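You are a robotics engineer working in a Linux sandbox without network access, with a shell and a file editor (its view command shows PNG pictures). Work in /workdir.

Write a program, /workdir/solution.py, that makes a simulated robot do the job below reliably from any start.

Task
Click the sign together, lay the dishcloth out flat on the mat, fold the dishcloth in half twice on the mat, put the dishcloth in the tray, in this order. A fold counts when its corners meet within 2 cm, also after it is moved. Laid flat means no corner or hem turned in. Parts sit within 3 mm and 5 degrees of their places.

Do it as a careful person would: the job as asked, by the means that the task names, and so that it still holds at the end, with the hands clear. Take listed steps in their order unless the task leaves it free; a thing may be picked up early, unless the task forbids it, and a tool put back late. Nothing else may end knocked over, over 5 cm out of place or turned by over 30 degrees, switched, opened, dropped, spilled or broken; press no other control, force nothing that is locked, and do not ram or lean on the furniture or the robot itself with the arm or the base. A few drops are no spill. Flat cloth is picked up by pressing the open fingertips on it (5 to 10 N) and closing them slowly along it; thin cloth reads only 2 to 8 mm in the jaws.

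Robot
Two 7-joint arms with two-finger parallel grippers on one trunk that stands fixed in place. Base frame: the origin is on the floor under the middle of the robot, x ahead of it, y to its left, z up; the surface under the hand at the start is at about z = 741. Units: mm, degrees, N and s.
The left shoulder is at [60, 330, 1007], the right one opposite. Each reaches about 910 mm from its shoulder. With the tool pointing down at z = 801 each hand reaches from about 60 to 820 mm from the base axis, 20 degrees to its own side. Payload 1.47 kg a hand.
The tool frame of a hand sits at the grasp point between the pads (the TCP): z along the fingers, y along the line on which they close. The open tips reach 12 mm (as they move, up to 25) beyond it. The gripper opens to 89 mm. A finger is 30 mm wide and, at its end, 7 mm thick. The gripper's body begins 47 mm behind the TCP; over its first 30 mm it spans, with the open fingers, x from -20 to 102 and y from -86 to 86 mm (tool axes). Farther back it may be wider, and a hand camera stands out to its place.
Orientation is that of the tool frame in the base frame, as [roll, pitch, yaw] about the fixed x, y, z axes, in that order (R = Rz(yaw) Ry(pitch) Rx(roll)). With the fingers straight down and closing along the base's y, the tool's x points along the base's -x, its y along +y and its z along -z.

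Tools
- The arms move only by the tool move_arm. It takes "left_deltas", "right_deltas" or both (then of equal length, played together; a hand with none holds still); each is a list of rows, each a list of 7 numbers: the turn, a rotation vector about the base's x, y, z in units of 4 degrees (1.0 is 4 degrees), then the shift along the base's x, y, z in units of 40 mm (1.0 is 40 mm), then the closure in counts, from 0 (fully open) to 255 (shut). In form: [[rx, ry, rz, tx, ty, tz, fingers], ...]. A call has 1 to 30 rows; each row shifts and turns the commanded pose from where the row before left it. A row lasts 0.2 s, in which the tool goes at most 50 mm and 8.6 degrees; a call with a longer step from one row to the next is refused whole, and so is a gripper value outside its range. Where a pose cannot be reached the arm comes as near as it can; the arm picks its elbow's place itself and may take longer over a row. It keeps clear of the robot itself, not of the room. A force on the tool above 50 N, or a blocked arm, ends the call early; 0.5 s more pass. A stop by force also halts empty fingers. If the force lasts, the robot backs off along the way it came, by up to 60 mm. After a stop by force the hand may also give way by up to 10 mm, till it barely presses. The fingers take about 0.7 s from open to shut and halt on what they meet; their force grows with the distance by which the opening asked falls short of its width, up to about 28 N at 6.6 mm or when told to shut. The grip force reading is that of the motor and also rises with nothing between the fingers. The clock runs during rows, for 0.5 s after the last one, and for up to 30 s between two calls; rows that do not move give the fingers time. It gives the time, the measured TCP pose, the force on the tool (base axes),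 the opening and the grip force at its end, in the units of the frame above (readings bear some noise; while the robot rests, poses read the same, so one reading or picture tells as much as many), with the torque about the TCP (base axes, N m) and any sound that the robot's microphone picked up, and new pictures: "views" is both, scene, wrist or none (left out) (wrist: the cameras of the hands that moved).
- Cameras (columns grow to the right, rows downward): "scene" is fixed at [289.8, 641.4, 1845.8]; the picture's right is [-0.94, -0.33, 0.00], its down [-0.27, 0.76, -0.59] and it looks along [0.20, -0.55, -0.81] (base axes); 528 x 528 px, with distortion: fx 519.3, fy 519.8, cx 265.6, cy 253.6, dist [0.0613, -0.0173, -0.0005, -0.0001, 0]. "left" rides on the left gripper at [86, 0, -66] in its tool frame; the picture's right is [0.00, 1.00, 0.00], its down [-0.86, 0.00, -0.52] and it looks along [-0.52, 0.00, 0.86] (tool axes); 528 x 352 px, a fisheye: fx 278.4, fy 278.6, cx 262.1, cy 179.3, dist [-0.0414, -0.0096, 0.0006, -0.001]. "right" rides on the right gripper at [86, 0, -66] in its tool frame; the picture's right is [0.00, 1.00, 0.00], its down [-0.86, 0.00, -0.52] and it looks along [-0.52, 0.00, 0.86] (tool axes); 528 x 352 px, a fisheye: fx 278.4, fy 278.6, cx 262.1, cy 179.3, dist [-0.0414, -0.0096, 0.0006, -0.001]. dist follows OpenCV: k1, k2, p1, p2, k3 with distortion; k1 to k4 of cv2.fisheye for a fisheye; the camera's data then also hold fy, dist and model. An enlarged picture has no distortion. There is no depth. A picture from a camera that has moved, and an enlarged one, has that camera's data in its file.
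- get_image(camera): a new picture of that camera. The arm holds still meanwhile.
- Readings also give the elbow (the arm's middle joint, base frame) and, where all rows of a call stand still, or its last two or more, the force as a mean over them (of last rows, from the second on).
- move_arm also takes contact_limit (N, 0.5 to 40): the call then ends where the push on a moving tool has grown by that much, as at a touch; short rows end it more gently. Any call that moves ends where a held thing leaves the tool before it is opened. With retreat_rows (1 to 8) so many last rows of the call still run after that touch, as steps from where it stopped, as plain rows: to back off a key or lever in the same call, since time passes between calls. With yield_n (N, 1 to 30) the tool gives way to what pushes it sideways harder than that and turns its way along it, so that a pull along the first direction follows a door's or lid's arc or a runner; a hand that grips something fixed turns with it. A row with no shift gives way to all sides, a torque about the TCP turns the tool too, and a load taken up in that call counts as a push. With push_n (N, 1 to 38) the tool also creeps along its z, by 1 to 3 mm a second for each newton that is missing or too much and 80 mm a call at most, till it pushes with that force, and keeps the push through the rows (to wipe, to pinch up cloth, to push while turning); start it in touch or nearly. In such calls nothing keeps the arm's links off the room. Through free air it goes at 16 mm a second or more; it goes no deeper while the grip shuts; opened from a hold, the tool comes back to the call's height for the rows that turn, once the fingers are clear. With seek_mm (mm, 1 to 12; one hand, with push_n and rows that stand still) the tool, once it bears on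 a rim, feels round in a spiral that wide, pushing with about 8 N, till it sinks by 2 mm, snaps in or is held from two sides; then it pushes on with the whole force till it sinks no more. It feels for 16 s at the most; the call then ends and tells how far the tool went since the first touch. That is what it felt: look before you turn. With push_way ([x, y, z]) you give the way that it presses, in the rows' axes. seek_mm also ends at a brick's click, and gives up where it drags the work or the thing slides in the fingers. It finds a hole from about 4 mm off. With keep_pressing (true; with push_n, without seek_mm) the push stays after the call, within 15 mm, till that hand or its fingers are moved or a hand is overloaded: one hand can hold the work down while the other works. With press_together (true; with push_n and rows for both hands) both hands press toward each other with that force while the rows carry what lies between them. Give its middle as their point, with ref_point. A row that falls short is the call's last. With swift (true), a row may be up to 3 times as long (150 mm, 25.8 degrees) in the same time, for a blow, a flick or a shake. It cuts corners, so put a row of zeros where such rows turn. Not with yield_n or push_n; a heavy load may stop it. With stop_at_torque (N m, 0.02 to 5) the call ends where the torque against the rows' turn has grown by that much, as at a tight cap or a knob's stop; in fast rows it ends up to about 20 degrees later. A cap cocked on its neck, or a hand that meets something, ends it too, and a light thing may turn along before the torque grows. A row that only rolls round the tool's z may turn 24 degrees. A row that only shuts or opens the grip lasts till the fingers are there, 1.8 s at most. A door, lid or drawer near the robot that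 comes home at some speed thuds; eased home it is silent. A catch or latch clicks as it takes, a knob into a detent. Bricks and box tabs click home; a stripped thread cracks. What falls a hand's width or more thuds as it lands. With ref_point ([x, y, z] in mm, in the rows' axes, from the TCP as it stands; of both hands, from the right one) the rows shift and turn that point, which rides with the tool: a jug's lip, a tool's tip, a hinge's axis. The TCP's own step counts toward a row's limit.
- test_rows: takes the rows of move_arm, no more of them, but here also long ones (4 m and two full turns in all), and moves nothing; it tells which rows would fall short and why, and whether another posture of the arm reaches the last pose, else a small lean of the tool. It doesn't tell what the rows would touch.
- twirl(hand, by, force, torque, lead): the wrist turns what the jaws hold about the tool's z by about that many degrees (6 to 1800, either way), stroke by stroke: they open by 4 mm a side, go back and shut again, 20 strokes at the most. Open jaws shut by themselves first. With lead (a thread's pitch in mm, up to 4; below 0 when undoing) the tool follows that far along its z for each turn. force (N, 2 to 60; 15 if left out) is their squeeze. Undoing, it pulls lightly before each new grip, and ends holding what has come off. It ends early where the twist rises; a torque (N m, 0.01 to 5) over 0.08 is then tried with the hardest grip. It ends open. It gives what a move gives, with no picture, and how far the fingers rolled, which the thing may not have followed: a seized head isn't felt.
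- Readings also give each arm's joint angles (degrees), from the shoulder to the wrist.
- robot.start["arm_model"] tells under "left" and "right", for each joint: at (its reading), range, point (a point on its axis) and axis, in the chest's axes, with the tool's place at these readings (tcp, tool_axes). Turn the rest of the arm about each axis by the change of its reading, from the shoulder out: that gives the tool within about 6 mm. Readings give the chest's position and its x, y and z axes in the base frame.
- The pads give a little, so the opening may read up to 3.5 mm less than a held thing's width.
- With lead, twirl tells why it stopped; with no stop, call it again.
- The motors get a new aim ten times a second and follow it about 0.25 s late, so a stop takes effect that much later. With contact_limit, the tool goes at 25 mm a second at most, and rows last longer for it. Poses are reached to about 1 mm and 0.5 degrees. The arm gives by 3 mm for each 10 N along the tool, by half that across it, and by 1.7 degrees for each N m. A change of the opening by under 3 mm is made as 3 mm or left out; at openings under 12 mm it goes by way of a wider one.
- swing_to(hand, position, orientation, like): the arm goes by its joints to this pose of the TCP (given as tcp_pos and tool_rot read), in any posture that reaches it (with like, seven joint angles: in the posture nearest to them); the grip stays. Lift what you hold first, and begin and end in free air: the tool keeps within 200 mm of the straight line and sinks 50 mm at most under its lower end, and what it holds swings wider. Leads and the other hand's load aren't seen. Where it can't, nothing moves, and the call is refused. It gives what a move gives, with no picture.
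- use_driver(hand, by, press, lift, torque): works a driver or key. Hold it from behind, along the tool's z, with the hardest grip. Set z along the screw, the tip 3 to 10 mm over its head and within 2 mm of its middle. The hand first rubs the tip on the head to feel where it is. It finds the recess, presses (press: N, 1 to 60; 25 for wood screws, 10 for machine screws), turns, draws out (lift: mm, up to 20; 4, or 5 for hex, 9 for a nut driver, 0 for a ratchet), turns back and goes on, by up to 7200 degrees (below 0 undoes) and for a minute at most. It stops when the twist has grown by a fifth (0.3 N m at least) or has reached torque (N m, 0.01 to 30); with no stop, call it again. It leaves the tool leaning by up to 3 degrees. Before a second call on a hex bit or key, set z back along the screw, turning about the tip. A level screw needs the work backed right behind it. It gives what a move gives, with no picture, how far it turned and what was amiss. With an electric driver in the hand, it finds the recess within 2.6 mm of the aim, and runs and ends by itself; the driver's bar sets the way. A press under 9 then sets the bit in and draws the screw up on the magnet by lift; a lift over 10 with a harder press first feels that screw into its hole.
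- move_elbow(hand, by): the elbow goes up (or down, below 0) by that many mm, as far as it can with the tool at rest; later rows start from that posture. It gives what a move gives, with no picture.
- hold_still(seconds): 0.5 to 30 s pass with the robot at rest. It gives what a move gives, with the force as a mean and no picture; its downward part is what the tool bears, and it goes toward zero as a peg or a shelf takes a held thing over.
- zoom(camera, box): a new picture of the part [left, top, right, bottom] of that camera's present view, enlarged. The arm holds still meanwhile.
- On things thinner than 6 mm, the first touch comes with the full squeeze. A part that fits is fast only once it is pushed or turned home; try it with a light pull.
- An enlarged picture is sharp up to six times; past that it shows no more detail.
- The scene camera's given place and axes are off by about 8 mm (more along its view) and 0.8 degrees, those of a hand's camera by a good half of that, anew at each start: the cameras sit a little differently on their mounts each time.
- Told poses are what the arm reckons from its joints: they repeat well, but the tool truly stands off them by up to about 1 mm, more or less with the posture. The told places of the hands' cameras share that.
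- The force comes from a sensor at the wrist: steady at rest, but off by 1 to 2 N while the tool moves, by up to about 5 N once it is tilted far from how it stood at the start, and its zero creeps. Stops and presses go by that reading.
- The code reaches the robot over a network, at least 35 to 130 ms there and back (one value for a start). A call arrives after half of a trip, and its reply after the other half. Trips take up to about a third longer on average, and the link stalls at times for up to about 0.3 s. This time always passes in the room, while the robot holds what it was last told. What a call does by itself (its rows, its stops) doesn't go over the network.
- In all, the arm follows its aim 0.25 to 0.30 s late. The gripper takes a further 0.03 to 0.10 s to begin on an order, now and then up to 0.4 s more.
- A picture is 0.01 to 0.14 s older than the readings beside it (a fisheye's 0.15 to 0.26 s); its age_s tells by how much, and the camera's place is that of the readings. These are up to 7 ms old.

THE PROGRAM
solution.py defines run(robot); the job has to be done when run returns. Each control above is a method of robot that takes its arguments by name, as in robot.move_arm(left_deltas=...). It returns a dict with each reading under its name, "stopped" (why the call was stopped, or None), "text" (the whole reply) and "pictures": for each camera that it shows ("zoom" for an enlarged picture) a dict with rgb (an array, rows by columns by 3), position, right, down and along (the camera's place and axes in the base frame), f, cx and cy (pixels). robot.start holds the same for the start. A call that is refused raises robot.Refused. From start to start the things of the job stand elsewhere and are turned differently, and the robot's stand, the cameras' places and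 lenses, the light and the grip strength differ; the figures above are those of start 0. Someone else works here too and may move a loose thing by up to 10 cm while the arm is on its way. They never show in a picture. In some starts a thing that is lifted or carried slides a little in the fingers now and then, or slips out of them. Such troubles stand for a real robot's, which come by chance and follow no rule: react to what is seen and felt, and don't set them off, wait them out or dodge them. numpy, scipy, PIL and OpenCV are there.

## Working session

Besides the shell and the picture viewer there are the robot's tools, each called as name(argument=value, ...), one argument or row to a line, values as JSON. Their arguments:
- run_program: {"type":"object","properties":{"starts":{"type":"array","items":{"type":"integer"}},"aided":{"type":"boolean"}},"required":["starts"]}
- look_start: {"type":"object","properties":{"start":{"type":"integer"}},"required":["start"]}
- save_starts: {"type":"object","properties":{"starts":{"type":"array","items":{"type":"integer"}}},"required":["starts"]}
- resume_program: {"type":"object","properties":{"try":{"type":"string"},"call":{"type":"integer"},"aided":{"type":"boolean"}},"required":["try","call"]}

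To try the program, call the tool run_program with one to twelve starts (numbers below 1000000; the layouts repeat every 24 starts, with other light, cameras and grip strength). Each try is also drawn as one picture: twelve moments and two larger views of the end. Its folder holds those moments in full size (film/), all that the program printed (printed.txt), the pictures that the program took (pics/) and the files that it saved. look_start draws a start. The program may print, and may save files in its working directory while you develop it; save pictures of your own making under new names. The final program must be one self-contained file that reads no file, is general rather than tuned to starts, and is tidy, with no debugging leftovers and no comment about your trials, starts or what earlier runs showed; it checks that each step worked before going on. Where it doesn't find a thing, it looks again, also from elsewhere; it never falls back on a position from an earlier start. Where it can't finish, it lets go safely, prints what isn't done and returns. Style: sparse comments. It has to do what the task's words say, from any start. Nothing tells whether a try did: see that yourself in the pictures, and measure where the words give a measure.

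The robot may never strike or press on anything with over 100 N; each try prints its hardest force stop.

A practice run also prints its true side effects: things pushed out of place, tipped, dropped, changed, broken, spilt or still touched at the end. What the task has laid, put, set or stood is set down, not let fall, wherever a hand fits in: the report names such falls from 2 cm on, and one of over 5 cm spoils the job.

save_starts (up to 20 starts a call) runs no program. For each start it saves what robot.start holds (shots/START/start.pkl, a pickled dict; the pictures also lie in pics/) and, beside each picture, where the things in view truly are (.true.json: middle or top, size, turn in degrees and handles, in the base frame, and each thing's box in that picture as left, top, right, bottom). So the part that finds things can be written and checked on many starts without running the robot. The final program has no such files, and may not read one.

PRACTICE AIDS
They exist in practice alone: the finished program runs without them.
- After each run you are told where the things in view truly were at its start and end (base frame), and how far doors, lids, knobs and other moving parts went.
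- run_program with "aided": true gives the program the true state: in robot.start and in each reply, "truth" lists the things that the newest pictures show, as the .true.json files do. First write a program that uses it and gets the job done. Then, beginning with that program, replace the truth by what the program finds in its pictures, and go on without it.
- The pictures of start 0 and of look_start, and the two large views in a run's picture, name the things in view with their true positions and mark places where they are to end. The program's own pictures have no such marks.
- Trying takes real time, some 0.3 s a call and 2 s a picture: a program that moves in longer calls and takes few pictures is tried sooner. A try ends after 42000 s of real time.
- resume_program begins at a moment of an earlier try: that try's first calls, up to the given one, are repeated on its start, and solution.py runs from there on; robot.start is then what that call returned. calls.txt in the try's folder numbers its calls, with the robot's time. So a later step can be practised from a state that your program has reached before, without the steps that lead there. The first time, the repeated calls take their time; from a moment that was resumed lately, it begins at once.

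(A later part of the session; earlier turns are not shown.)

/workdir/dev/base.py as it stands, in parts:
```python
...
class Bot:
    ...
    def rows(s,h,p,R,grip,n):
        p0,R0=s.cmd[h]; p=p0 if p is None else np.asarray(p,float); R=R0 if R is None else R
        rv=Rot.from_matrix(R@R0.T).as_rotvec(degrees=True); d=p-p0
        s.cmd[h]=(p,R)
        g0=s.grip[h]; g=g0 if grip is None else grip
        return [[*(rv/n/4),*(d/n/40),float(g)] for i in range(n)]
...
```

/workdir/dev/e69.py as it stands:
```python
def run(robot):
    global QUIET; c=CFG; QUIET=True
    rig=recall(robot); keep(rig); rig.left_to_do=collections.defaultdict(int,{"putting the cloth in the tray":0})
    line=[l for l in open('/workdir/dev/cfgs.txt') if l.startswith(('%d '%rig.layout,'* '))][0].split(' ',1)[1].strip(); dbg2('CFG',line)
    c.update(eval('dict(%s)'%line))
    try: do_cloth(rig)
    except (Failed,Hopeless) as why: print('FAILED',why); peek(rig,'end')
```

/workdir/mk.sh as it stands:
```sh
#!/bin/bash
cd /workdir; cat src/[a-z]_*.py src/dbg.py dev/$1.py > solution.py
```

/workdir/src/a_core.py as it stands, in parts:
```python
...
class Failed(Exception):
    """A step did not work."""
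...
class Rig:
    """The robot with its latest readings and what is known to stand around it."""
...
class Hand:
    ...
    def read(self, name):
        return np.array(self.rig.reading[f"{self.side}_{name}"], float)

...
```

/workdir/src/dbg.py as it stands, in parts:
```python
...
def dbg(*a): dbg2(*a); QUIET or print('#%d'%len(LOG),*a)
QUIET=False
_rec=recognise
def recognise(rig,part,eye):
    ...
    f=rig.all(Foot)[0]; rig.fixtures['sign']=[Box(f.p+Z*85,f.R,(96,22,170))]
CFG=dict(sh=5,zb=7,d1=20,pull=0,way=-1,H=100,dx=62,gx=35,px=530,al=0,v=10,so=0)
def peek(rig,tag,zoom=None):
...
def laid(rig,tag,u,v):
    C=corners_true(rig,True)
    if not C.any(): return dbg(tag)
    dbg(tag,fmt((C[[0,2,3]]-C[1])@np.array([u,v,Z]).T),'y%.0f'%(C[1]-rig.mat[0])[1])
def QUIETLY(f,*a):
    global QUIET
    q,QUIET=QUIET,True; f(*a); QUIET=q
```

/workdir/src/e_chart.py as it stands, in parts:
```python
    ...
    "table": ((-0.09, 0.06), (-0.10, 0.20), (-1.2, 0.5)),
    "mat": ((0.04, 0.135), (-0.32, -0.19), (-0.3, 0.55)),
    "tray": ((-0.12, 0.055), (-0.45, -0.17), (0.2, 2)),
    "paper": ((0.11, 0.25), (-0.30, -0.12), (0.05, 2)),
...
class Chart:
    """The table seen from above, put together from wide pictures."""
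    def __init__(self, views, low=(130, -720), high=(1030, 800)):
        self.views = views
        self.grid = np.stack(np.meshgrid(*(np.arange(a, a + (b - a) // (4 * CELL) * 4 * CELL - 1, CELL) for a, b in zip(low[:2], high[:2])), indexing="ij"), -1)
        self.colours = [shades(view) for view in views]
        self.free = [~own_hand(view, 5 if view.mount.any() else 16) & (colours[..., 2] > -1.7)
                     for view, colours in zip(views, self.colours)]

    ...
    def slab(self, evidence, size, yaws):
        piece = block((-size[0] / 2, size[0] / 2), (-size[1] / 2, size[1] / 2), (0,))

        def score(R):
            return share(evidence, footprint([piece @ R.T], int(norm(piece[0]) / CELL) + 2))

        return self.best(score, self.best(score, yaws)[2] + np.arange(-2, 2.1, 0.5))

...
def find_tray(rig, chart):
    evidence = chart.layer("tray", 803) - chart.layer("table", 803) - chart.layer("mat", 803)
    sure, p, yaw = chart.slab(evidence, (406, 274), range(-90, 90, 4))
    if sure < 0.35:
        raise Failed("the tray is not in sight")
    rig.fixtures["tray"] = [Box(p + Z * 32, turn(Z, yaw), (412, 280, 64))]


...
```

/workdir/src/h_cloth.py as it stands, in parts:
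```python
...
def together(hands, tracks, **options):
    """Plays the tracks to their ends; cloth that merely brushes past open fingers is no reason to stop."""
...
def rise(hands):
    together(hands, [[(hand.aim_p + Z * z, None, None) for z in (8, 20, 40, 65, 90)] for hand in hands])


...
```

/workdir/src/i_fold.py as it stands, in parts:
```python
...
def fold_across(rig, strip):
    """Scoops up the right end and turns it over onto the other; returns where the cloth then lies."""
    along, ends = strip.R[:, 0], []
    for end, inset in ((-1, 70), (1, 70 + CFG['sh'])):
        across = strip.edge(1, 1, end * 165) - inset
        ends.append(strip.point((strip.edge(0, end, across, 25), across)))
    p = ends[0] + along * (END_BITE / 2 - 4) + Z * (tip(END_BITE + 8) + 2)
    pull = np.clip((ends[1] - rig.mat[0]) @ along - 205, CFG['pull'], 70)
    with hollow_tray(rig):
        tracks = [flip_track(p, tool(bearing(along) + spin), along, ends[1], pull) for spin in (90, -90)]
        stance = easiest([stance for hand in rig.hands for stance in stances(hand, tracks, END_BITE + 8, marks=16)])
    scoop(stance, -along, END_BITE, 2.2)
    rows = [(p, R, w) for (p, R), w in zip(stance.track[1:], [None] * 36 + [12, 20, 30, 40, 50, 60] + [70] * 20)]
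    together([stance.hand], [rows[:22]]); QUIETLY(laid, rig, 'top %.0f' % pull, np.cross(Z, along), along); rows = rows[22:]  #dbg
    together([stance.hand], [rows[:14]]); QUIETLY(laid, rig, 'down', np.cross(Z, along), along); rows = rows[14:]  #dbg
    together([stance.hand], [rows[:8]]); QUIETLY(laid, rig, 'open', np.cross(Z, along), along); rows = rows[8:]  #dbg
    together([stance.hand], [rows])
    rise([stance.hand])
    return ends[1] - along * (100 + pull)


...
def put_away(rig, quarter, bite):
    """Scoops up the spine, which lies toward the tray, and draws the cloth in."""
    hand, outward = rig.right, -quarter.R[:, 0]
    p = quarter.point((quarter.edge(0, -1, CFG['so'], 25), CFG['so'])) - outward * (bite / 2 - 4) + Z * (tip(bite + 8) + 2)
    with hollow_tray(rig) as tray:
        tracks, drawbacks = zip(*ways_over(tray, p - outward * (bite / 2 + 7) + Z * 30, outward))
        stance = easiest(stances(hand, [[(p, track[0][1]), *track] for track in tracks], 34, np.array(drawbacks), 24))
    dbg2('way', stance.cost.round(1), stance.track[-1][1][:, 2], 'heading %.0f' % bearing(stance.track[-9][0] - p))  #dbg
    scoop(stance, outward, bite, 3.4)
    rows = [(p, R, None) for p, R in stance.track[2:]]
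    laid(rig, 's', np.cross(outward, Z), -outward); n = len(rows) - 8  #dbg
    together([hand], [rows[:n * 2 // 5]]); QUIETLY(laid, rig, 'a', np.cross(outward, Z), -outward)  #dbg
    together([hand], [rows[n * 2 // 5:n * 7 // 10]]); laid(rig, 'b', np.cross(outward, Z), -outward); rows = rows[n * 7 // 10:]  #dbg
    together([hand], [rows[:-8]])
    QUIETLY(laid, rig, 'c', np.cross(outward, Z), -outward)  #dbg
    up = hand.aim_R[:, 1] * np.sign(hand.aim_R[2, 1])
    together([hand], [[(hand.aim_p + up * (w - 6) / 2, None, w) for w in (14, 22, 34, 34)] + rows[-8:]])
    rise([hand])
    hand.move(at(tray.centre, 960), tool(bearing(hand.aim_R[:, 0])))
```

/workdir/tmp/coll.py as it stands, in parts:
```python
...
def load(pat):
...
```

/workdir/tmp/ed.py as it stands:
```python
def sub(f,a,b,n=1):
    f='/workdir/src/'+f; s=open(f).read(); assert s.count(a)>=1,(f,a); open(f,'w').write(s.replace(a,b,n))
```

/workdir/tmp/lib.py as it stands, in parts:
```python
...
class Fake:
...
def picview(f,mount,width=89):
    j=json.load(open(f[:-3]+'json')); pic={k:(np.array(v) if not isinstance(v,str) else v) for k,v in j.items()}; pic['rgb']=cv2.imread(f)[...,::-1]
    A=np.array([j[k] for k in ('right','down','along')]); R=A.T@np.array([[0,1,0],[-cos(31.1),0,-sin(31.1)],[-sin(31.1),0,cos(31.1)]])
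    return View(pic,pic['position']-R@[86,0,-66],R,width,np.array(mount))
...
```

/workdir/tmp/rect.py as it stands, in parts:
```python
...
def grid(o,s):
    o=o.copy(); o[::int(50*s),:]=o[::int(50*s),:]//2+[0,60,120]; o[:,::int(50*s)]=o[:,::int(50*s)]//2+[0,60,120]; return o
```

```bash
cd /workdir; for d in runs/128_start*; do echo -n "${d: -2}: "; grep -E "snap|check|^#[0-9]* (post|frame|card|clip) |press left" $d/log.txt | sed -E 's/^#[0-9]* +//; s/^\[.*snap/SNAP/; s/ left \[.*//; s/check //' | tr '\n' ';' | cut -c1-330; echo; done; grep -n -B2 -A22 "PLAN clip" runs/128_start95/log.txt | cut -c1-130 | tail -28
```

```text
84: post 0 0;SNAP;post 0.95 -0.8;post 0 0;SNAP;post 0.9 -0.7;frame 0 0;press;frame 0.81 -2.2;card 0 0;card 0.86 -1.8;clip 0 0;clip 0 1;clip 0 -1;clip 1.3 0;clip -1.3 0;clip 0 2;clip 0 -2;press;clip 0.0 0.0;clip 0.0 0.0;

85: post 0 0;press;SNAP;post 0.89 -0.2;post 0 0;SNAP;post 0.94 -0.5;frame 0 0;frame 0.67 -3.1;card 0 0;card 1.0 -2.5;clip 0 0;clip 0.98 -3.3;

86: post 0 0;SNAP;post 0.92 -0.8;post 0 0;SNAP;post 0.92 -0.7;frame 0 0;press;frame 0.96 -0.9;card 0 0;card 1.0 -3.3;clip 0 0;press;clip 0.74 0.7;

87: post 0 0;SNAP;post 0.96 -0.9;post 0 0;SNAP;post 0.87 -0.7;frame 0 0;frame 0.74 -3.0;card 0 0;card 0.99 -2.9;clip 0 0;clip 0.99 0.2;

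88: post 0 0;SNAP;post 0.97 -0.8;post 0 0;SNAP;post 0.91 -0.4;frame 0 0;press;frame 0.71 -2.2;card 0 0;card 0.96 -2.3;

89: post 0 0;press;post 0.11 0.0;post 0.09 0.0;post 0 0;SNAP;post 0.96 -1.1;post 0 0;SNAP;post 0.92 -0.7;frame 0 0;press;frame 0.8 -0.8;card 0 0;card 0.86 -2.2;clip 0 0;clip 1.0 0.0;

90: post 0 0;post 0 1;post 0 -1;SNAP;post 0.96 -0.5;post 0 0;SNAP;post 0.88 -0.6;frame 0 0;frame 0.82 -0.3;card 0 0;card 0.83 -2.7;clip 0 0;clip 0.86 -0.4;

91: post 0 0;SNAP;post 0.9 -0.5;post 0 0;SNAP;post 0.94 -0.6;frame 0 0;frame 0.84 0.8;card 0 0;card 0.82 -1.7;clip 0 0;press;clip 0.82 0.1;

92: post 0 0;SNAP;post 0.86 -0.3;

93: post 0 0;SNAP;post 0.9 -0.6;

94: post 0 0;SNAP;post 0.89 -1.0;post 0 0;SNAP;post 0.88 -0.6;frame 0 0;press;frame 0.69 -2.5;card 0 0;card 1.0 -2.0;clip 0 0;clip 0.88 -0.5;

95: post 0 0;SNAP;post 0.85 -0.7;post 0 0;SNAP;post 0.92 -0.4;frame 0 0;press;frame 0.77 -1.9;card 0 0;card 1.0 -2.5;clip 0 0;press;clip 0.59 -2.5;

73-#311   meas m66 card sup 1.00 [715.6  49.9 858.7] d [-0.1 -1.  -2.5] [ 0.8 -0.  -0. ]
74-#311 check card 1.0 -2.5
75:#311 PLAN clip left True
76-#315   meas m67 clip sup 0.99 [639.  404.9 754.9] d [ 0.3 -0.3 -0.1] [-0.  -0.   0.1]
77-#330  rec m71 foot True [0.95 0.94 0.76] [715.  50. 753.]
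78-#339   meas m71 clip sup 0.73 [706.7  37.9 942.8] d [-0.6 -3.5 -0.5] [ 2.9 -0.1  0. ]
79-#341   meas m73 foot sup 0.43 [717.   48.7 752.8] d [ 1.9 -1.   0.2] [ 0.  -0.   0.1]
80-#343   meas m75 card sup 0.16 [717.3  49.  861.1] d [0. 0. 0.] [0. 0. 0.]
81-#347 clip 0 0 left [ -8.01 -10.24   7.28] [-19.7  -0.1   0.9]
82-#348       [-0.7  0.1 -0.4] [-1.3  0.5  5.5]  
83-#349       [-1.2  0.4 -0.9] [-0.4 -0.7  7.3]  
84-#350       [-6.2 -4.2 -0.1] [1.7 3.9 5.9] stopped in row 2 (left hand): the held thing left the tool; the commanded pose is now
85-#362 press left [0.24 0.12 4.51] left 15
86-#363       [-0.5 -0.2 -0.2] [0.3 0.5 3.1]  
87-#364       [-0.7 -0.1 -0.5] [0.5 0.2 6.9]  
88-#365       [-0.4  0.1 -0.7] [ 0.8 -0.7  9.3]  
89-#366       [ 0.5  0.3 -0.8] [ 1.8 -0.6 12.4]  
90-#367       [ 0.6  0.4 -0.9] [ 2.   0.2 15.6]  
91-#368       [ 0.5  0.6 -2.3] [ 2.2  0.5 17.4]  
92-#369       [-0.4 -1.1 -4.7] [ 1.7 -1.1 18.3]  
93-#370       [-0.5 -1.6 -5.4] [ 2. -2. 21.]  
94-#371       [ 0.  -1.7 -6.3] [ 2.7 -4.9 23.6]  
95-#372       [ 0.3 -2.  -6.5] [ 2.7 -4.6 25.7]  
96-#373       [ 0.4 -1.9 -6.5] [ 2.8 -4.8 29.2]  
97-#374       [ 1.6 -1.9 -6.2] [ 0.1 -0.2  1.9] stopped in row 2 (left hand): the arm was blocked; the commanded pose is now the m
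```

```bash
cd /workdir; cat > tmp/e1.py <<'P'
exec(open('/workdir/tmp/ed.py').read())
import re
s=open('/workdir/src/i_fold.py').read()
a=s.index("    together([stance.hand], [rows[:22]])"); b=s.index("    rise([stance.hand])")
s=s[:a]+'''    for phase in (rows[:22], rows[22:36], rows[36:44], rows[44:]):
        together([stance.hand], [phase])
        QUIETLY(laid, rig, {22: 'top %.0f' % pull, 14: 'down', 8: 'open'}.get(len(phase), 'brushed'), np.cross(Z, along), along)  #dbg
'''+s[b:]
a=s.index("    laid(rig, 's'"); b=s.index("    together([hand], [rows[:-8]])")
s=s[:a]+"    laid(rig, 's', np.cross(outward, Z), -outward)  #dbg\n"+s[b:]
open('/workdir/src/i_fold.py','w').write(s)
sub('dbg.py','sh=5,zb=7,d1=20','sh=3,zb=7,d1=21')
sub('dbg.py','H=100','H=85'); sub('dbg.py','al=0,v=10,so=0','al=12,v=12,so=10')
sub('dbg.py','QUIET=False\n','''QUIET=True
def _failed(self,*a):
    import traceback; dbg2('FAILED',*a,'<',' '.join(f.name for f in traceback.extract_stack()[-2:-7:-1])); Exception.__init__(self,*a)
Failed.__init__=_failed
''')
sub('e_chart.py','"tray": ((-0.12, 0.055), (-0.45, -0.17), (0.2, 2))','"tray": ((-0.14, 0.15), (-0.45, -0.15), (0.42, 2))')
sub('e_chart.py','(-0.32, -0.19), (-0.3, 0.55))','(-0.32, -0.19), (-0.3, 0.5))')
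sub('e_chart.py','    sure, p, yaw = chart.slab(evidence, (406','    evidence -= chart.grid[..., 1] > rig.mat[0][1] - 150\n    sure, p, yaw = chart.slab(evidence, (406')
sub('e_chart.py','''    if sure < 0.35:
        raise Failed("the tray''','''    dbg2('tray sure %.2f' % sure, p, yaw)  #dbg
    if sure < 0.3:
        raise Failed("the tray''')
P
python tmp/e1.py; cat > tmp/t_tray.py <<'P'
exec(open('/workdir/tmp/lib.py').read())
def dbg2(*a): print(*a,end=' | ')
for d in sorted(glob.glob('/workdir/runs/128_start*')+glob.glob('/workdir/runs/131_start7[246]')):
    n=int(d.split('start')[1]); T={}
    for f in glob.glob('/workdir/shots/%d/pics/*.true.json'%(n%24)):
        j=json.load(open(f)); j=j if isinstance(j,list) else next(v for v in j.values() if isinstance(v,list))
        for t in j: T[t['name']]=t
    rig=Rig(Fake(n%24)); rig.mat=np.array(T['mat']['top']),0; print(n,T['show tray']['top'][:2],T['show tray']['yaw']+90,end=' ')
    R=sorted(glob.glob(d+'/pics/*_right.png'))
    for fs in ([R[1:4]] if '128_' in d else [])+([R[-2:]] if 'tray [' in open(d+'/log.txt').read() or n==76 else []):
        try: find_tray(rig,Chart([picview(f,np.zeros(6)) for f in fs]))
        except Failed: pass
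    print()
P
python tmp/t_tray.py
```

```text
84 [509.0, -455.0] -4.0 tray sure 0.67 [ 506. -456.  740.] -4.0 | 
85 [501.0, -437.0] 6.0 tray sure 0.67 [ 504. -434.  740.] 6.0 | 
86 [629.0, -493.0] 6.0 tray sure 0.88 [ 626. -492.  740.] 5.0 | tray sure 0.71 [ 628. -492.  740.] 5.5 | 
87 [496.0, -449.0] -13.0 tray sure 0.67 [ 500. -448.  740.] -14.0 | tray sure 0.71 [ 502. -448.  740.] -13.5 | 
88 [609.0, -524.0] -9.0 tray sure 0.72 [ 604. -508.  740.] -9.5 | 
89 [495.0, -425.0] -9.0 tray sure 0.66 [ 496. -414.  740.] -9.5 | tray sure 0.67 [ 494. -418.  740.] -9.5 | 
90 [561.0, -386.0] 2.0 tray sure 0.80 [ 560. -382.  740.] 2.0 | tray sure 0.68 [ 562. -382.  740.] 2.0 | 
91 [551.0, -321.0] -9.0 tray sure 0.78 [ 546. -314.  740.] -9.0 | tray sure 0.61 [ 544. -316.  740.] -9.5 | 
92 [522.0, -482.0] -3.0 tray sure 0.67 [ 516. -486.  740.] -3.5 | 
93 [554.0, -489.0] -1.0 tray sure 0.73 [ 554. -488.  740.] 0.0 | 
94 [540.0, -423.0] -8.0 tray sure 0.76 [ 538. -424.  740.] -8.0 | tray sure 0.69 [ 540. -424.  740.] -8.0 | 
95 [537.0, -486.0] -13.0 tray sure 0.71 [ 540. -488.  740.] -12.5 | 
72 [545.0, -543.0] 10.0 tray sure 0.73 [ 548. -554.  740.] 9.0 | 
74 [610.0, -449.0] -4.0 tray sure 0.69 [ 610. -442.  740.] -3.5 | 
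76 [490.0, -585.0] -2.0 tray sure 0.60 [ 476. -590.  740.] -2.0 | 
```

```bash
cd /workdir; ./mk.sh e70; python -c "import ast;ast.parse(open('solution.py').read())"; rm -rf runs/128_start*/pics runs/131_start*/pics
```

```text
(no output)
```

run_program(
  starts=[84,85,86,87,88,89,90,91,92,93,94,95],
  aided=true,
)

```text
start 84: the program ran to its end; ended at 818 s after 510 calls; force stops 0; side effects: none; picture: runs/132_start84/film.png
truly, at the start (base frame, mm): card frame middle [670.0, -179.0, 768.0], turned 164.0 degrees; offer card middle [667.0, 197.0, 778.0], turned -78.0 degrees; header clip middle [578.0, 326.0, 755.0], turned 92.0 degrees; sign post middle [657.0, -271.0, 749.0], turned -3.0 degrees; sign post middle [686.0, -101.0, 749.0], turned -130.0 degrees; dishcloth middle [389.0, 295.0, 738.0], its own corners [[229.0, 465.0, 707.0], [228.0, 188.0, 672.0], [565.0, 133.0, 742.0], [595.0, 389.0, 745.0]], 91% lying open; mat top [440.0, -50.0, 741.0], turned -90.0 degrees; show tray top [509.0, -455.0, 744.0], turned -94.0 degrees; sign foot middle [665.0, 50.0, 752.0], turned -90.0 degrees; tray middle [509.0, -455.0, 771.0], turned -94.0 degrees
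truly, at the end (base frame, mm): card frame middle [665.0, 49.0, 842.0], turned -90.0 degrees; offer card middle [666.0, 49.0, 860.0], turned -90.0 degrees; header clip middle [666.0, 50.0, 895.0], turned 90.0 degrees; sign post middle [665.0, 18.0, 790.0], turned -135.0 degrees; sign post middle [665.0, 82.0, 790.0], turned -151.0 degrees; dishcloth middle [474.0, -437.0, 750.0], its own corners [[530.0, -341.0, 773.0], [531.0, -343.0, 766.0], [529.0, -342.0, 764.0], [531.0, -345.0, 759.0]], 26% lying open; mat top [440.0, -50.0, 741.0], turned -90.0 degrees; show tray top [509.0, -455.0, 744.0], turned -94.0 degrees; tray middle [509.0, -455.0, 771.0], turned -94.0 degrees
Done.

start 85: the program ran to its end; ended at 563 s after 384 calls; force stops 0; side effects: none; picture: runs/132_start85/film.png
truly, at the start (base frame, mm): card frame middle [709.0, -202.0, 768.0], turned -128.0 degrees; offer card middle [615.0, 223.0, 778.0], turned -64.0 degrees; header clip middle [547.0, 405.0, 755.0], turned 57.0 degrees; sign post middle [599.0, -66.0, 775.0], turned -109.0 degrees; sign post middle [591.0, -142.0, 749.0], turned -141.0 degrees; dishcloth middle [373.0, 349.0, 742.0], its own corners [[222.0, 549.0, 741.0], [165.0, 282.0, 697.0], [521.0, 160.0, 742.0], [585.0, 426.0, 751.0]], 100% lying open; mat top [390.0, -50.0, 741.0], turned -90.0 degrees; show tray top [501.0, -437.0, 744.0], turned -84.0 degrees; card block middle [613.0, 223.0, 750.0], turned -64.0 degrees; sign foot middle [615.0, 50.0, 752.0], turned -90.0 degrees; tray middle [501.0, -437.0, 771.0], turned -84.0 degrees; leaflet middle [774.0, 87.0, 873.0], turned -91.0 degrees
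truly, at the end (base frame, mm): card frame middle [613.0, 48.0, 842.0], turned -91.0 degrees; offer card middle [613.0, 49.0, 860.0], turned -91.0 degrees; header clip middle [547.0, 405.0, 755.0], turned 57.0 degrees; sign post middle [613.0, 17.0, 790.0], turned -85.0 degrees; sign post middle [614.0, 81.0, 790.0], turned 151.0 degrees; dishcloth middle [373.0, 349.0, 742.0], its own corners [[222.0, 549.0, 741.0], [165.0, 282.0, 697.0], [521.0, 160.0, 742.0], [585.0, 426.0, 751.0]], 100% lying open; mat top [390.0, -50.0, 741.0], turned -90.0 degrees; show tray top [501.0, -437.0, 744.0], turned -84.0 degrees; tray middle [501.0, -437.0, 771.0], turned -84.0 degrees
Trying again: the frame is not seen in the fingers.
Trying again: no clear way for the left arm.
Trying again: no clear way for the left arm.
Trying again: no clear way for the left arm.
Trying again: no clear way for the left arm.
Trying again: no clear way for the left arm.
Trying again: no clear way for the left arm.
Trying again: no clear way for the left arm.
Trying again: no clear way for the left arm.
Trying again: no clear way for the left arm.
Trying again: no clear way for the left arm.
Stopped: the clip could not be fitted.
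Not done: clicking the sign together; laying the cloth out; folding the cloth; putting the cloth in the tray.

start 86: the program ran to its end; ended at 1036 s after 681 calls; force stops 0; side effects: none; picture: runs/132_start86/film.png
truly, at the start (base frame, mm): card frame middle [751.0, -263.0, 768.0], turned -141.0 degrees; offer card middle [763.0, 161.0, 778.0], turned -71.0 degrees; header clip middle [779.0, 326.0, 755.0], turned -79.0 degrees; sign post middle [690.0, 205.0, 749.0], turned -34.0 degrees; sign post middle [721.0, -60.0, 749.0], turned 54.0 degrees; dishcloth middle [510.0, 308.0, 739.0], its own corners [[378.0, 523.0, 741.0], [322.0, 264.0, 675.0], [637.0, 106.0, 742.0], [741.0, 358.0, 741.0]], 100% lying open; mat top [540.0, -50.0, 741.0], turned -90.0 degrees; show tray top [629.0, -493.0, 744.0], turned -84.0 degrees
truly, at the end (base frame, mm): card frame middle [765.0, 51.0, 842.0], turned 90.0 degrees; offer card middle [765.0, 52.0, 860.0], turned -90.0 degrees; header clip middle [764.0, 51.0, 895.0], turned -90.0 degrees; sign post middle [765.0, 82.0, 790.0], turned 158.0 degrees; sign post middle [765.0, 18.0, 790.0], turned -140.0 degrees; dishcloth middle [595.0, -479.0, 750.0], its own corners [[648.0, -382.0, 766.0], [649.0, -384.0, 758.0], [644.0, -377.0, 767.0], [646.0, -381.0, 758.0]], 26% lying open; mat top [540.0, -50.0, 741.0], turned -90.0 degrees; show tray top [629.0, -493.0, 744.0], turned -84.0 degrees; tray middle [629.0, -493.0, 771.0], turned -84.0 degrees
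Trying again: the left hand did not arrive: out of reach.
Done.

start 87: the program ran to its end; ended at 380 s after 246 calls; force stops 0; side effects: none; picture: runs/132_start87/film.png
truly, at the start (base frame, mm): card frame middle [660.0, -177.0, 768.0], turned -77.0 degrees; offer card middle [705.0, 235.0, 778.0], turned -63.0 degrees; header clip middle [572.0, 276.0, 756.0], turned 88.0 degrees; sign post middle [616.0, 240.0, 749.0], turned 106.0 degrees; sign post middle [681.0, -8.0, 749.0], turned -111.0 degrees; dishcloth middle [481.0, 402.0, 741.0], its own corners [[234.0, 454.0, 741.0], [347.0, 196.0, 742.0], [717.0, 353.0, 741.0], [604.0, 610.0, 741.0]], 100% lying open; mat top [440.0, 0.0, 741.0], turned -90.0 degrees; show tray top [496.0, -448.0, 744.0], turned -103.0 degrees; card block middle [703.0, 235.0, 750.0], turned -63.0 degrees; sign foot middle [665.0, 100.0, 752.0], turned -90.0 degrees
truly, at the end (base frame, mm): card frame middle [789.0, -155.0, 750.0], turned -58.0 degrees; offer card middle [705.0, 235.0, 778.0], turned -63.0 degrees; header clip middle [572.0, 276.0, 756.0], turned 88.0 degrees; sign post middle [665.0, 68.0, 790.0], turned 161.0 degrees; sign post middle [665.0, 132.0, 790.0], turned 158.0 degrees; dishcloth middle [481.0, 402.0, 741.0], its own corners [[234.0, 454.0, 741.0], [347.0, 196.0, 742.0], [717.0, 353.0, 741.0], [604.0, 610.0, 741.0]], 100% lying open; mat top [440.0, 0.0, 741.0], turned -90.0 degrees; show tray top [496.0, -448.0, 744.0], turned -103.0 degrees; tray middle [496.0, -448.0, 771.0], turned -103.0 degrees
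Trying again: the right arm was stopped: stopped (right hand): the held thing left the tool; the commanded pose is now the measured one.
Trying again: the frame slipped out of the fingers.
Trying again: no hand can take the frame.
Trying again: no hand can take the frame.
Trying again: no hand can take the frame.
Trying again: no hand can take the frame.
Trying again: no hand can take the frame.
Trying again: no hand can take the frame.
Trying again: no hand can take the frame.
Trying again: no hand can take the frame.
Stopped: the frame could not be fitted.
Not done: clicking the sign together; laying the cloth out; folding the cloth; putting the cloth in the tray.

start 88: the program ran to its end; ended at 915 s after 597 calls; force stops 0; side effects: none; picture: runs/132_start88/film.png
truly, at the start (base frame, mm): card frame middle [685.0, -271.0, 768.0], turned 109.0 degrees; offer card middle [735.0, 154.0, 778.0], turned -93.0 degrees; header clip middle [654.0, 177.0, 755.0], turned -109.0 degrees; sign post middle [696.0, -180.0, 749.0], turned 25.0 degrees; sign post middle [771.0, -290.0, 749.0], turned -121.0 degrees; dishcloth middle [474.0, 249.0, 742.0], its own corners [[279.0, 408.0, 740.0], [264.0, 128.0, 729.0], [661.0, 114.0, 754.0], [680.0, 375.0, 741.0]], 100% lying open; mat top [490.0, -100.0, 741.0], turned -90.0 degrees; show tray top [609.0, -524.0, 744.0], turned -99.0 degrees; tray middle [609.0, -524.0, 771.0], turned -99.0 degrees; card block middle [734.0, 154.0, 750.0], turned -93.0 degrees; sign foot middle [715.0, 0.0, 752.0], turned -90.0 degrees
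truly, at the end (base frame, mm): card frame middle [715.0, -1.0, 842.0], turned -90.0 degrees; offer card middle [715.0, -1.0, 860.0], turned -90.0 degrees; header clip middle [716.0, -1.0, 895.0], turned -90.0 degrees; sign post middle [715.0, -33.0, 790.0], turned -161.0 degrees; sign post middle [715.0, 31.0, 790.0], turned -79.0 degrees; dishcloth middle [580.0, -500.0, 750.0], its own corners [[626.0, -411.0, 776.0], [625.0, -411.0, 772.0], [624.0, -405.0, 780.0], [627.0, -406.0, 775.0]], 27% lying open; mat top [490.0, -100.0, 741.0], turned -90.0 degrees; show tray top [609.0, -524.0, 744.0], turned -99.0 degrees; tray middle [609.0, -524.0, 771.0], turned -99.0 degrees
Trying again: the post has been moved.
Done.

start 89: the program ran to its end; ended at 792 s after 500 calls; force stops 0; side effects: none; picture: runs/132_start89/film.png
truly, at the start (base frame, mm): card frame middle [640.0, -146.0, 769.0], turned -168.0 degrees; offer card middle [687.0, 216.0, 778.0], turned -70.0 degrees; header clip middle [716.0, 326.0, 755.0], turned -90.0 degrees; sign post middle [650.0, -49.0, 749.0], turned 162.0 degrees; sign post middle [723.0, -103.0, 749.0], turned -98.0 degrees; dishcloth middle [384.0, 328.0, 736.0], its own corners [[230.0, 485.0, 689.0], [228.0, 206.0, 674.0], [569.0, 178.0, 742.0], [584.0, 459.0, 741.0]], 92% lying open; mat top [440.0, 0.0, 741.0], turned -90.0 degrees; show tray top [495.0, -425.0, 744.0], turned -99.0 degrees; tray middle [495.0, -425.0, 771.0], turned -99.0 degrees; card block middle [686.0, 216.0, 750.0], turned -70.0 degrees; sign foot middle [665.0, 100.0, 752.0], turned -90.0 degrees; leaflet middle [860.0, 113.0, 873.0], turned -88.0 degrees; stock carton middle [870.0, -520.0, 795.0], turned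 -90.0 degrees
truly, at the end (base frame, mm): card frame middle [665.0, 101.0, 842.0], turned 90.0 degrees; offer card middle [665.0, 101.0, 860.0], turned -90.0 degrees; header clip middle [664.0, 101.0, 895.0], turned -91.0 degrees; sign post middle [665.0, 68.0, 790.0], turned -154.0 degrees; sign post middle [665.0, 132.0, 790.0], turned -128.0 degrees; dishcloth middle [457.0, -406.0, 750.0], its own corners [[511.0, -315.0, 765.0], [507.0, -310.0, 770.0], [514.0, -312.0, 767.0], [517.0, -315.0, 762.0]], 26% lying open; mat top [440.0, 0.0, 741.0], turned -90.0 degrees; show tray top [495.0, -425.0, 744.0], turned -99.0 degrees; tray middle [495.0, -425.0, 771.0], turned -99.0 degrees
Trying again: the right arm was stopped: stopped (right hand): the held thing left the tool; the commanded pose is now the measured one.
Trying again: the post slipped out of the fingers.
Trying again: no clear way for the left arm.
Done.

start 90: the program ran to its end; ended at 712 s after 458 calls; force stops 0; side effects: none; picture: runs/132_start90/film.png
truly, at the start (base frame, mm): card frame middle [701.0, 25.0, 768.0], turned 112.0 degrees; offer card middle [765.0, 292.0, 778.0], turned -102.0 degrees; header clip middle [727.0, 407.0, 755.0], turned -135.0 degrees; sign post middle [688.0, 313.0, 749.0], turned -3.0 degrees; sign post middle [674.0, -82.0, 750.0], turned 31.0 degrees; dishcloth middle [455.0, 448.0, 739.0], its own corners [[269.0, 574.0, 696.0], [268.0, 294.0, 726.0], [664.0, 328.0, 741.0], [637.0, 608.0, 741.0]], 100% lying open; mat top [490.0, 50.0, 741.0], turned -90.0 degrees; show tray top [561.0, -386.0, 744.0], turned -88.0 degrees; sign foot middle [715.0, 150.0, 752.0], turned -90.0 degrees; card block middle [763.0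, 292.0, 750.0], turned -102.0 degrees
truly, at the end (base frame, mm): card frame middle [714.0, 150.0, 842.0], turned 90.0 degrees; offer card middle [714.0, 151.0, 860.0], turned 90.0 degrees; header clip middle [715.0, 151.0, 895.0], turned 89.0 degrees; sign post middle [714.0, 118.0, 790.0], turned -49.0 degrees; sign post middle [715.0, 182.0, 790.0], turned 169.0 degrees; dishcloth middle [522.0, -373.0, 750.0], its own corners [[570.0, -274.0, 766.0], [568.0, -274.0, 766.0], [572.0, -272.0, 765.0], [575.0, -275.0, 759.0]], 27% lying open; mat top [490.0, 50.0, 741.0], turned -90.0 degrees; show tray top [561.0, -386.0, 744.0], turned -88.0 degrees; tray middle [561.0, -386.0, 771.0], turned -88.0 degrees
Done.

start 91: the program ran to its end; ended at 790 s after 507 calls; force stops 0; side effects: none; picture: runs/132_start91/film.png
truly, at the start (base frame, mm): card frame middle [669.0, -75.0, 768.0], turned -85.0 degrees; offer card middle [709.0, 313.0, 778.0], turned -87.0 degrees; header clip middle [718.0, 443.0, 755.0], turned -23.0 degrees; sign post middle [704.0, 47.0, 749.0], turned 46.0 degrees; sign post middle [780.0, -97.0, 749.0], turned -25.0 degrees; dishcloth middle [473.0, 459.0, 740.0], its own corners [[259.0, 562.0, 708.0], [298.0, 286.0, 741.0], [694.0, 361.0, 741.0], [638.0, 637.0, 741.0]], 100% lying open; mat top [490.0, 50.0, 741.0], turned -90.0 degrees; show tray top [551.0, -321.0, 744.0], turned -99.0 degrees; tray middle [551.0, -321.0, 771.0], turned -99.0 degrees
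truly, at the end (base frame, mm): card frame middle [715.0, 150.0, 842.0], turned -90.0 degrees; offer card middle [714.0, 151.0, 860.0], turned -90.0 degrees; header clip middle [714.0, 150.0, 895.0], turned -89.0 degrees; sign post middle [715.0, 182.0, 790.0], turned -174.0 degrees; sign post middle [715.0, 118.0, 790.0], turned -159.0 degrees; dishcloth middle [523.0, -298.0, 750.0], its own corners [[600.0, -215.0, 764.0], [583.0, -206.0, 775.0], [594.0, -214.0, 764.0], [596.0, -217.0, 757.0]], 26% lying open; mat top [490.0, 50.0, 741.0], turned -90.0 degrees; show tray top [551.0, -321.0, 744.0], turned -99.0 degrees; tray middle [551.0, -321.0, 771.0], turned -99.0 degrees
Done.

start 92: the program ran to its end; ended at 652 s after 458 calls; force stops 0; side effects: none; picture: runs/132_start92/film.png
truly, at the start (base frame, mm): card frame middle [681.0, -186.0, 768.0], turned -6.0 degrees; offer card middle [641.0, 204.0, 778.0], turned -94.0 degrees; header clip middle [622.0, 384.0, 755.0], turned 91.0 degrees; sign post middle [790.0, -135.0, 749.0], turned 11.0 degrees; sign post middle [662.0, -80.0, 749.0], turned 113.0 degrees; dishcloth middle [410.0, 331.0, 740.0], its own corners [[216.0, 466.0, 708.0], [216.0, 185.0, 727.0], [615.0, 202.0, 741.0], [599.0, 483.0, 741.0]], 100% lying open; mat top [440.0, -50.0, 741.0], turned -90.0 degrees; show tray top [522.0, -482.0, 744.0], turned -93.0 degrees; sign foot middle [665.0, 50.0, 752.0], turned -90.0 degrees; card block middle [639.0, 204.0, 750.0], turned -94.0 degrees
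truly, at the end (base frame, mm): card frame middle [664.0, 52.0, 842.0], turned 90.0 degrees; offer card middle [663.0, 51.0, 860.0], turned -90.0 degrees; header clip middle [709.0, 419.0, 746.0], turned 80.0 degrees; sign post middle [664.0, 19.0, 790.0], turned 1.0 degrees; sign post middle [664.0, 83.0, 790.0], turned -153.0 degrees; dishcloth middle [341.0, 331.0, 724.0], its own corners [[236.0, 466.0, 618.0], [233.0, 185.0, 633.0], [530.0, 202.0, 741.0], [513.0, 483.0, 741.0]], 77% lying open; mat top [440.0, -50.0, 741.0], turned -90.0 degrees; show tray top [522.0, -482.0, 744.0], turned -93.0 degrees; tray middle [522.0, -482.0, 771.0], turned -93.0 degrees
Trying again: the post was not gripped.
Trying again: no clear way for the right arm.
Trying again: no clear way for the right arm.
Trying again: the right arm cannot reach [668.   1. 839.].
Trying again: the left arm was stopped: stopped (left hand): the held thing left the tool; the commanded pose is now the measured one.
Trying again: the clip slipped out of the fingers.
Trying again: no hand can take the clip.
Trying again: no hand can take the clip.
Trying again: no hand can take the clip.
Trying again: no hand can take the clip.
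Trying again: no hand can take the clip.
Trying again: no hand can take the clip.
Trying again: no hand can take the clip.
Trying again: no hand can take the clip.
Stopped: the clip could not be fitted.
Not done: clicking the sign together; laying the cloth out; folding the cloth; putting the cloth in the tray.

start 93: the program ran to its end; ended at 590 s after 369 calls; force stops 0; side effects: none; picture: runs/132_start93/film.png
truly, at the start (base frame, mm): card frame middle [787.0, -276.0, 768.0], turned 92.0 degrees; offer card middle [685.0, 183.0, 778.0], turned -116.0 degrees; header clip middle [790.0, 311.0, 755.0], turned -82.0 degrees; sign post middle [626.0, -139.0, 749.0], turned 47.0 degrees; sign post middle [629.0, -279.0, 749.0], turned -42.0 degrees; dishcloth middle [414.0, 388.0, 740.0], its own corners [[208.0, 456.0, 683.0], [266.0, 192.0, 741.0], [646.0, 324.0, 741.0], [550.0, 588.0, 741.0]], 100% lying open; mat top [440.0, -50.0, 741.0], turned -90.0 degrees; show tray top [554.0, -489.0, 744.0], turned -91.0 degrees; tray middle [554.0, -489.0, 771.0], turned -91.0 degrees; sign foot middle [665.0, 50.0, 752.0], turned -90.0 degrees
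truly, at the end (base frame, mm): card frame middle [787.0, -276.0, 768.0], turned 92.0 degrees; offer card middle [685.0, 183.0, 778.0], turned -116.0 degrees; header clip middle [790.0, 311.0, 755.0], turned -82.0 degrees; sign post middle [662.0, 82.0, 790.0], turned -141.0 degrees; sign post middle [732.0, 21.0, 749.0], turned -11.0 degrees; dishcloth middle [342.0, 389.0, 727.0], its own corners [[232.0, 457.0, 593.0], [230.0, 194.0, 686.0], [561.0, 324.0, 741.0], [465.0, 589.0, 741.0]], 81% lying open; mat top [440.0, -50.0, 741.0], turned -90.0 degrees; show tray top [554.0, -489.0, 744.0], turned -91.0 degrees; tray middle [554.0, -489.0, 771.0], turned -91.0 degrees
Trying again: the right arm was stopped: stopped (right hand): the held thing left the tool; the commanded pose is now the measured one.
Trying again: the post slipped out of the fingers.
Trying again: the post was not gripped.
Trying again: the post was not gripped.
Trying again: the post was not gripped.
Trying again: the post was not gripped.
Trying again: the left hand did not arrive: stopped in row 3 (left hand): the held thing left the tool; the commanded pose is now the measured one.
Trying again: the post slipped out of the fingers.
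Trying again: no clear way for the right arm.
Stopped: the post could not be fitted.
Not done: clicking the sign together; laying the cloth out; folding the cloth; putting the cloth in the tray.

start 94: the program ran to its end; ended at 806 s after 494 calls; force stops 0; side effects: none; picture: runs/132_start94/film.png
truly, at the start (base frame, mm): card frame middle [702.0, -204.0, 768.0], turned -170.0 degrees; offer card middle [639.0, 302.0, 778.0], turned -62.0 degrees; header clip middle [679.0, 409.0, 755.0], turned 107.0 degrees; sign post middle [761.0, -99.0, 749.0], turned -139.0 degrees; sign post middle [645.0, -81.0, 749.0], turned -127.0 degrees; dishcloth middle [405.0, 338.0, 739.0], its own corners [[227.0, 515.0, 731.0], [223.0, 237.0, 686.0], [576.0, 168.0, 742.0], [620.0, 446.0, 741.0]], 100% lying open; mat top [440.0, 0.0, 741.0], turned -90.0 degrees; show tray top [540.0, -423.0, 744.0], turned -98.0 degrees; card block middle [637.0, 301.0, 750.0], turned -62.0 degrees; tray middle [540.0, -423.0, 771.0], turned -98.0 degrees; sign foot middle [665.0, 100.0, 752.0], turned -90.0 degrees
truly, at the end (base frame, mm): card frame middle [665.0, 99.0, 842.0], turned -90.0 degrees; offer card middle [665.0, 99.0, 860.0], turned -90.0 degrees; header clip middle [666.0, 100.0, 895.0], turned 90.0 degrees; sign post middle [665.0, 68.0, 790.0], turned -151.0 degrees; sign post middle [665.0, 132.0, 790.0], turned -151.0 degrees; dishcloth middle [513.0, -401.0, 750.0], its own corners [[576.0, -314.0, 768.0], [571.0, -315.0, 767.0], [567.0, -307.0, 777.0], [570.0, -310.0, 769.0]], 27% lying open; mat top [440.0, 0.0, 741.0], turned -90.0 degrees; show tray top [540.0, -423.0, 744.0], turned -98.0 degrees; tray middle [540.0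, -423.0, 771.0], turned -98.0 degrees
Trying again: no clear way for the left arm.
Done.

start 95: the program ran to its end; ended at 854 s after 539 calls; force stops 0; side effects: none; picture: runs/132_start95/film.png
truly, at the start (base frame, mm): card frame middle [769.0, -265.0, 768.0], turned -172.0 degrees; offer card middle [757.0, 193.0, 778.0], turned -61.0 degrees; header clip middle [639.0, 404.0, 755.0], turned -21.0 degrees; sign post middle [698.0, -104.0, 749.0], turned 169.0 degrees; sign post middle [768.0, 85.0, 749.0], turned 62.0 degrees; dishcloth middle [460.0, 263.0, 740.0], its own corners [[267.0, 393.0, 703.0], [269.0, 113.0, 731.0], [666.0, 141.0, 741.0], [633.0, 399.0, 772.0]], 100% lying open; mat top [490.0, -50.0, 741.0], turned -90.0 degrees; show tray top [537.0, -486.0, 744.0], turned -103.0 degrees; tray middle [537.0, -486.0, 771.0], turned -103.0 degrees; card block middle [756.0, 192.0, 750.0], turned -61.0 degrees; sign foot middle [715.0, 50.0, 752.0], turned -90.0 degrees
truly, at the end (base frame, mm): card frame middle [716.0, 51.0, 842.0], turned -90.0 degrees; offer card middle [715.0, 51.0, 860.0], turned -90.0 degrees; header clip middle [714.0, 51.0, 895.0], turned -90.0 degrees; sign post middle [715.0, 82.0, 790.0], turned -150.0 degrees; sign post middle [715.0, 18.0, 790.0], turned -135.0 degrees; dishcloth middle [505.0, -458.0, 750.0], its own corners [[568.0, -380.0, 770.0], [566.0, -379.0, 768.0], [563.0, -369.0, 779.0], [566.0, -371.0, 774.0]], 26% lying open; mat top [490.0, -50.0, 741.0], turned -90.0 degrees; show tray top [537.0, -486.0, 744.0], turned -103.0 degrees; tray middle [537.0, -486.0, 771.0], turned -103.0 degrees
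Done.
```

```bash
cd /workdir; python tmp/coll.py 132 | grep -v None; grep -h FAILED runs/132_start{85,86,89,92,94}/log.txt | sed 's/^#[0-9]* FAILED//' | cut -c1-170 | uniq -c
```

```text
132:84  [0,-3][3,-5] p12 sc 8/7 14/14 | Q [[0,-3,-2],[3,7,0],[9,13,8]] 21 dy 6 | [8,12,8] - | T [[-2,-3,-5],[-2,-1,2],[-1,1,9]] 15 m0.87
132:86  [0,-6][4,-4] p0 sc 8/6 8/4 | Q [[1,-5,-1],[6,-2,2],[11,5,10]] 18 dy 2 | [11,2,9] - | T [[-1,-4,-9],[-4,-8,-9],[-3,-6,-1]] 12 m0.88
132:88  [2,-4][4,-7] p0 sc 9/7 6/4 | Q [[1,-4,-2],[6,-1,1],[12,6,9]] 18 dy 3 | [10,3,8] - | T [[-3,-2,-5],[0,-6,-8],[-1,-6,-4]] 10 m0.91
132:89  [-1,-3][4,-7] p0 sc 11/10 7/4 | Q [[-1,-4,-2],[4,8,8],[14,6,10]] 22 dy 33 | [13,3,12] - | T [[-3,-3,-5],[7,3,3],[3,-3,-2]] 14 m0.88
132:90  [-2,-5][4,-8] p0 sc 6/6 5/4 | Q [[-1,-5,-1],[0,3,1],[4,5,9]] 15 dy 28 | [4,4,9] - | T [[-3,-3,-6],[4,-1,1],[2,-2,1]] 10 m0.90
132:91  [-1,-7][3,-16] p41 sc 7/6 12/11 | Q [[1,-4,-2],[24,25,-3],[16,13,14]] 37 dy 28 | [8,11,13] - | T [[-2,-3,-7],[12,7,11],[-6,0,0]] 25 m0.90
132:94  [1,-4][6,-5] p0 sc 8/6 7/6 | Q [[1,-3,-2],[8,0,1],[15,8,7]] 20 dy 2 | [9,2,7] - | T [[-3,-3,-8],[-3,-8,-10],[-8,-8,-9]] 15 m0.91
132:95  [-1,-5][3,-6] p2 sc 8/6 6/6 | Q [[-1,-4,-1],[8,-1,2],[14,0,10]] 19 dy 4 | [10,-5,9] - | T [[-3,-2,-5],[-3,-10,-11],[-5,-11,-9]] 15 m0.89
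      1  the frame is not seen in the fingers < sight_in click_in mount build_sign do_sign
     10  no clear way for the left arm < route go park see_cloth uncover
      2  no clear way for the left arm < route go park withdraw run
      1  swing_to was refused: it found no way there; nothing moved < call _logged swing go inspect
      1  the left hand did not arrive: out of reach < move let_go click_in mount build_sign
      1  the right arm was stopped: stopped (right hand): the held thing left the tool; the commanded pose is now the measured one < swing go click_in mount build_sign
      1  the post slipped out of the fingers < still_held mount build_sign do_sign run
      1  swing_to was refused: it found no way there; nothing moved < call _logged swing go click_in
      1  no clear way for the left arm < route go park see_cloth lay_out
      2  no clear way for the right arm < route go look_down see_tray into_tray
      1  the post was not gripped < pick mount build_sign do_sign run
      1  no clear way for the right arm < route go pick mount build_sign
      1  no clear way for the right arm < route go set_down mount build_sign
      1  the right arm cannot reach [668.   1. 839.] < go click_in mount build_sign do_sign
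      1  the left arm was stopped: stopped (left hand): the held thing left the tool; the commanded pose is now the measured one < swing go click_in mount build_sign
      1  the clip slipped out of the fingers < still_held mount build_sign do_sign run
      8  no hand can take the clip < plan plan mount build_sign do_sign
      2  swing_to was refused: it found no way there; nothing moved < call _logged swing go click_in
      1  no clear way for the left arm < route go park see_cloth lay_out
```

```bash
cd /workdir; tail -42 runs/132_start85/log.txt | grep -v FAILED | cut -c1-140 | tail -12; echo; grep -vE "^#[0-9]+  +\[" runs/132_start93/log.txt | cut -c1-150 | tail -48
```

```text
#312 PLAN card left True
#319   meas m48 card sup 0.96 [614.8 223.6 778. ] d [ 1.9  0.1 -0. ] [ 1.4 -2.9 -0.1]
#333   meas m49 card sup 0.98 [613.2  47.9 910.5] d [ 0.8  0.  -0. ] [0.1 0.2 0.1]
#335   meas m51 foot sup 0.66 [613.4  48.9 752.9] d [1.1 1.  0.6] [-0.  -0.   0.2]
#337   meas m53 frame sup 0.60 [612.9  48.4 843. ] d [-0.4 -0.6  0.8] [ 0.1  0.1 -0.1]
#340 card 0 0 left [ 0.1   0.73 -1.64] [-0.1  0.   0.6]
#341       [-0.3  0.   0. ] [-0.1  0.1  5.4]  
#342       [-0.1  0.   0. ] [-1.   0.8  9.3]  
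#343       [-0.1 -0.1  0. ] [-0.6  0.8 12.4]  
#353   meas m55 foot sup 0.65 [611.8  47.9 752.7] d [-1.6 -1.  -0.2] [-0.   0.  -0.2]
#353   meas m56 card sup 1.00 [611.3  47.4 859.6] d [-0.1  0.1 -2.5] [-1.8  0.   0.2]
#353 check card 1.0 -2.5

#125 post 0 0 left [-0.27  0.6   0.69] [-0.5  1.5  0.6]
#142   meas m33 foot sup 0.77 [665.9  51.  752.8] d [-0.1  1.7  0.2] [-0.   0.  -0.1]
#142   meas m34 post sup 0.92 [666.1  82.8 789. ] d [ 0.2 -0.1 -0.8] [ 0.  -0.1  0. ]
#142 check post 0.92 -0.8
#142 PLAN post right False
#150   meas m35 post sup 0.94 [ 626.7 -277.6  748.3] d [-1.2  1.1 -0.3] [-0.  -0.   0.5]
#165 near cloth post 200.0 False
#165  rec m44 post True [0.48 0.85 0.85 0.67 0.54 0.73 0.63 0.63] [443. -89. 749.]
#165 PLAN post right True
#169   meas m44 post sup 0.73 [442.8 -88.6 749.7] d [0.2 0.4 0.4] [-0.   0.   0.7]
#177 FAILED the right arm was stopped: stopped (right hand): the held thing left the tool; the commanded pose is now the measured one < swing go click
#177 FAILED the post slipped out of the fingers < still_held mount build_sign do_sign run
#207 near cloth post 200.0 False
#207  rec m54 post True [0.63 1.   1.   0.62 0.61 0.86 0.72 0.72 0.51] [716.  34. 750.]
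#207 PLAN post left False
#213   meas m54 post sup 0.93 [714.9  35.5 750.2] d [-1.1  1.2  0.7] [-0.   0.   1.3]
#216 FAILED the post was not gripped < pick mount build_sign do_sign run
#223 near cloth post 200.0 False
#223  rec m64 post True [0.66 1.   1.   0.65 0.64 0.86 0.69 0.69 0.63] [716.  35. 750.]
#223 PLAN post left False
#229   meas m64 post sup 0.93 [714.6  35.3 750.4] d [-1.4  0.5  0.8] [-0.   0.   1.1]
#232 FAILED the post was not gripped < pick mount build_sign do_sign run
#239 near cloth post 200.0 False
#239  rec m74 post True [0.66 1.   1.   0.62 0.61 0.85 0.7  0.69 0.59] [716.  35. 750.]
#239 PLAN post left False
#243   meas m74 post sup 0.93 [714.6  35.4 750.2] d [-1.3  0.8  0.6] [-0.   0.   1.1]
#246 FAILED the post was not gripped < pick mount build_sign do_sign run
#253 near cloth post 200.0 False
#253  rec m84 post True [0.68 1.   1.   0.63 0.64 0.84 0.69 0.69 0.42] [716.  35. 750.]
#253 PLAN post left False
#257   meas m84 post sup 0.95 [714.7  35.  749.9] d [-1.2  0.4  0.4] [-0.   0.   1.1]
#260 FAILED the post was not gripped < pick mount build_sign do_sign run
#266 near cloth post 200.0 False
#266  rec m94 post True [0.65 1.   1.   0.63 0.6  0.84 0.7  0.7  0.62] [716.  34. 750.]
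#266 PLAN post left False
#270   meas m94 post sup 0.93 [714.6  35.5 750.2] d [-1.5  1.1  0.7] [-0.   0.   1.1]
#275 FAILED the left hand did not arrive: stopped in row 3 (left hand): the held thing left the tool; the commanded pose is now the measured one < mov
#276 FAILED the post slipped out of the fingers < still_held mount build_sign do_sign run
#303  rec m104 post False [0.36 0.36 0.36 0.44 0.15 0.38 0.38 0.37 0.  ] [ 807. -174.  749.]
#306  rec m104 post False [] [ 807. -174.  749.]
#312  rec m113 post False [0.3  0.35 0.36 0.36 0.12 0.36 0.34 0.25 0.13] [ 807. -174.  749.]
#316  rec m113 post False [] [285.  62. 749.]
#320  rec m122 post False [0.2  0.38 0.4  0.43 0.44 0.44 0.34 0.4  0.47] [285.  62. 749.]
#324  rec m131 post False [0.36 0.36 0.36 0.36 0.36 0.36 0.36 0.36 0.35] [285.  62. 749.]
#333 cover [[-232,504,-58],[-174,240,0],[206,372,0],[110,636,0]]
#333 cover m0.87 a0.89 yaw 20 at [-25,436] warp 5 err 30
#368  rec m131 post False [] [ 289. -430.  749.]
#368 FAILED no clear way for the right arm < route go inspect take_stock locate
```

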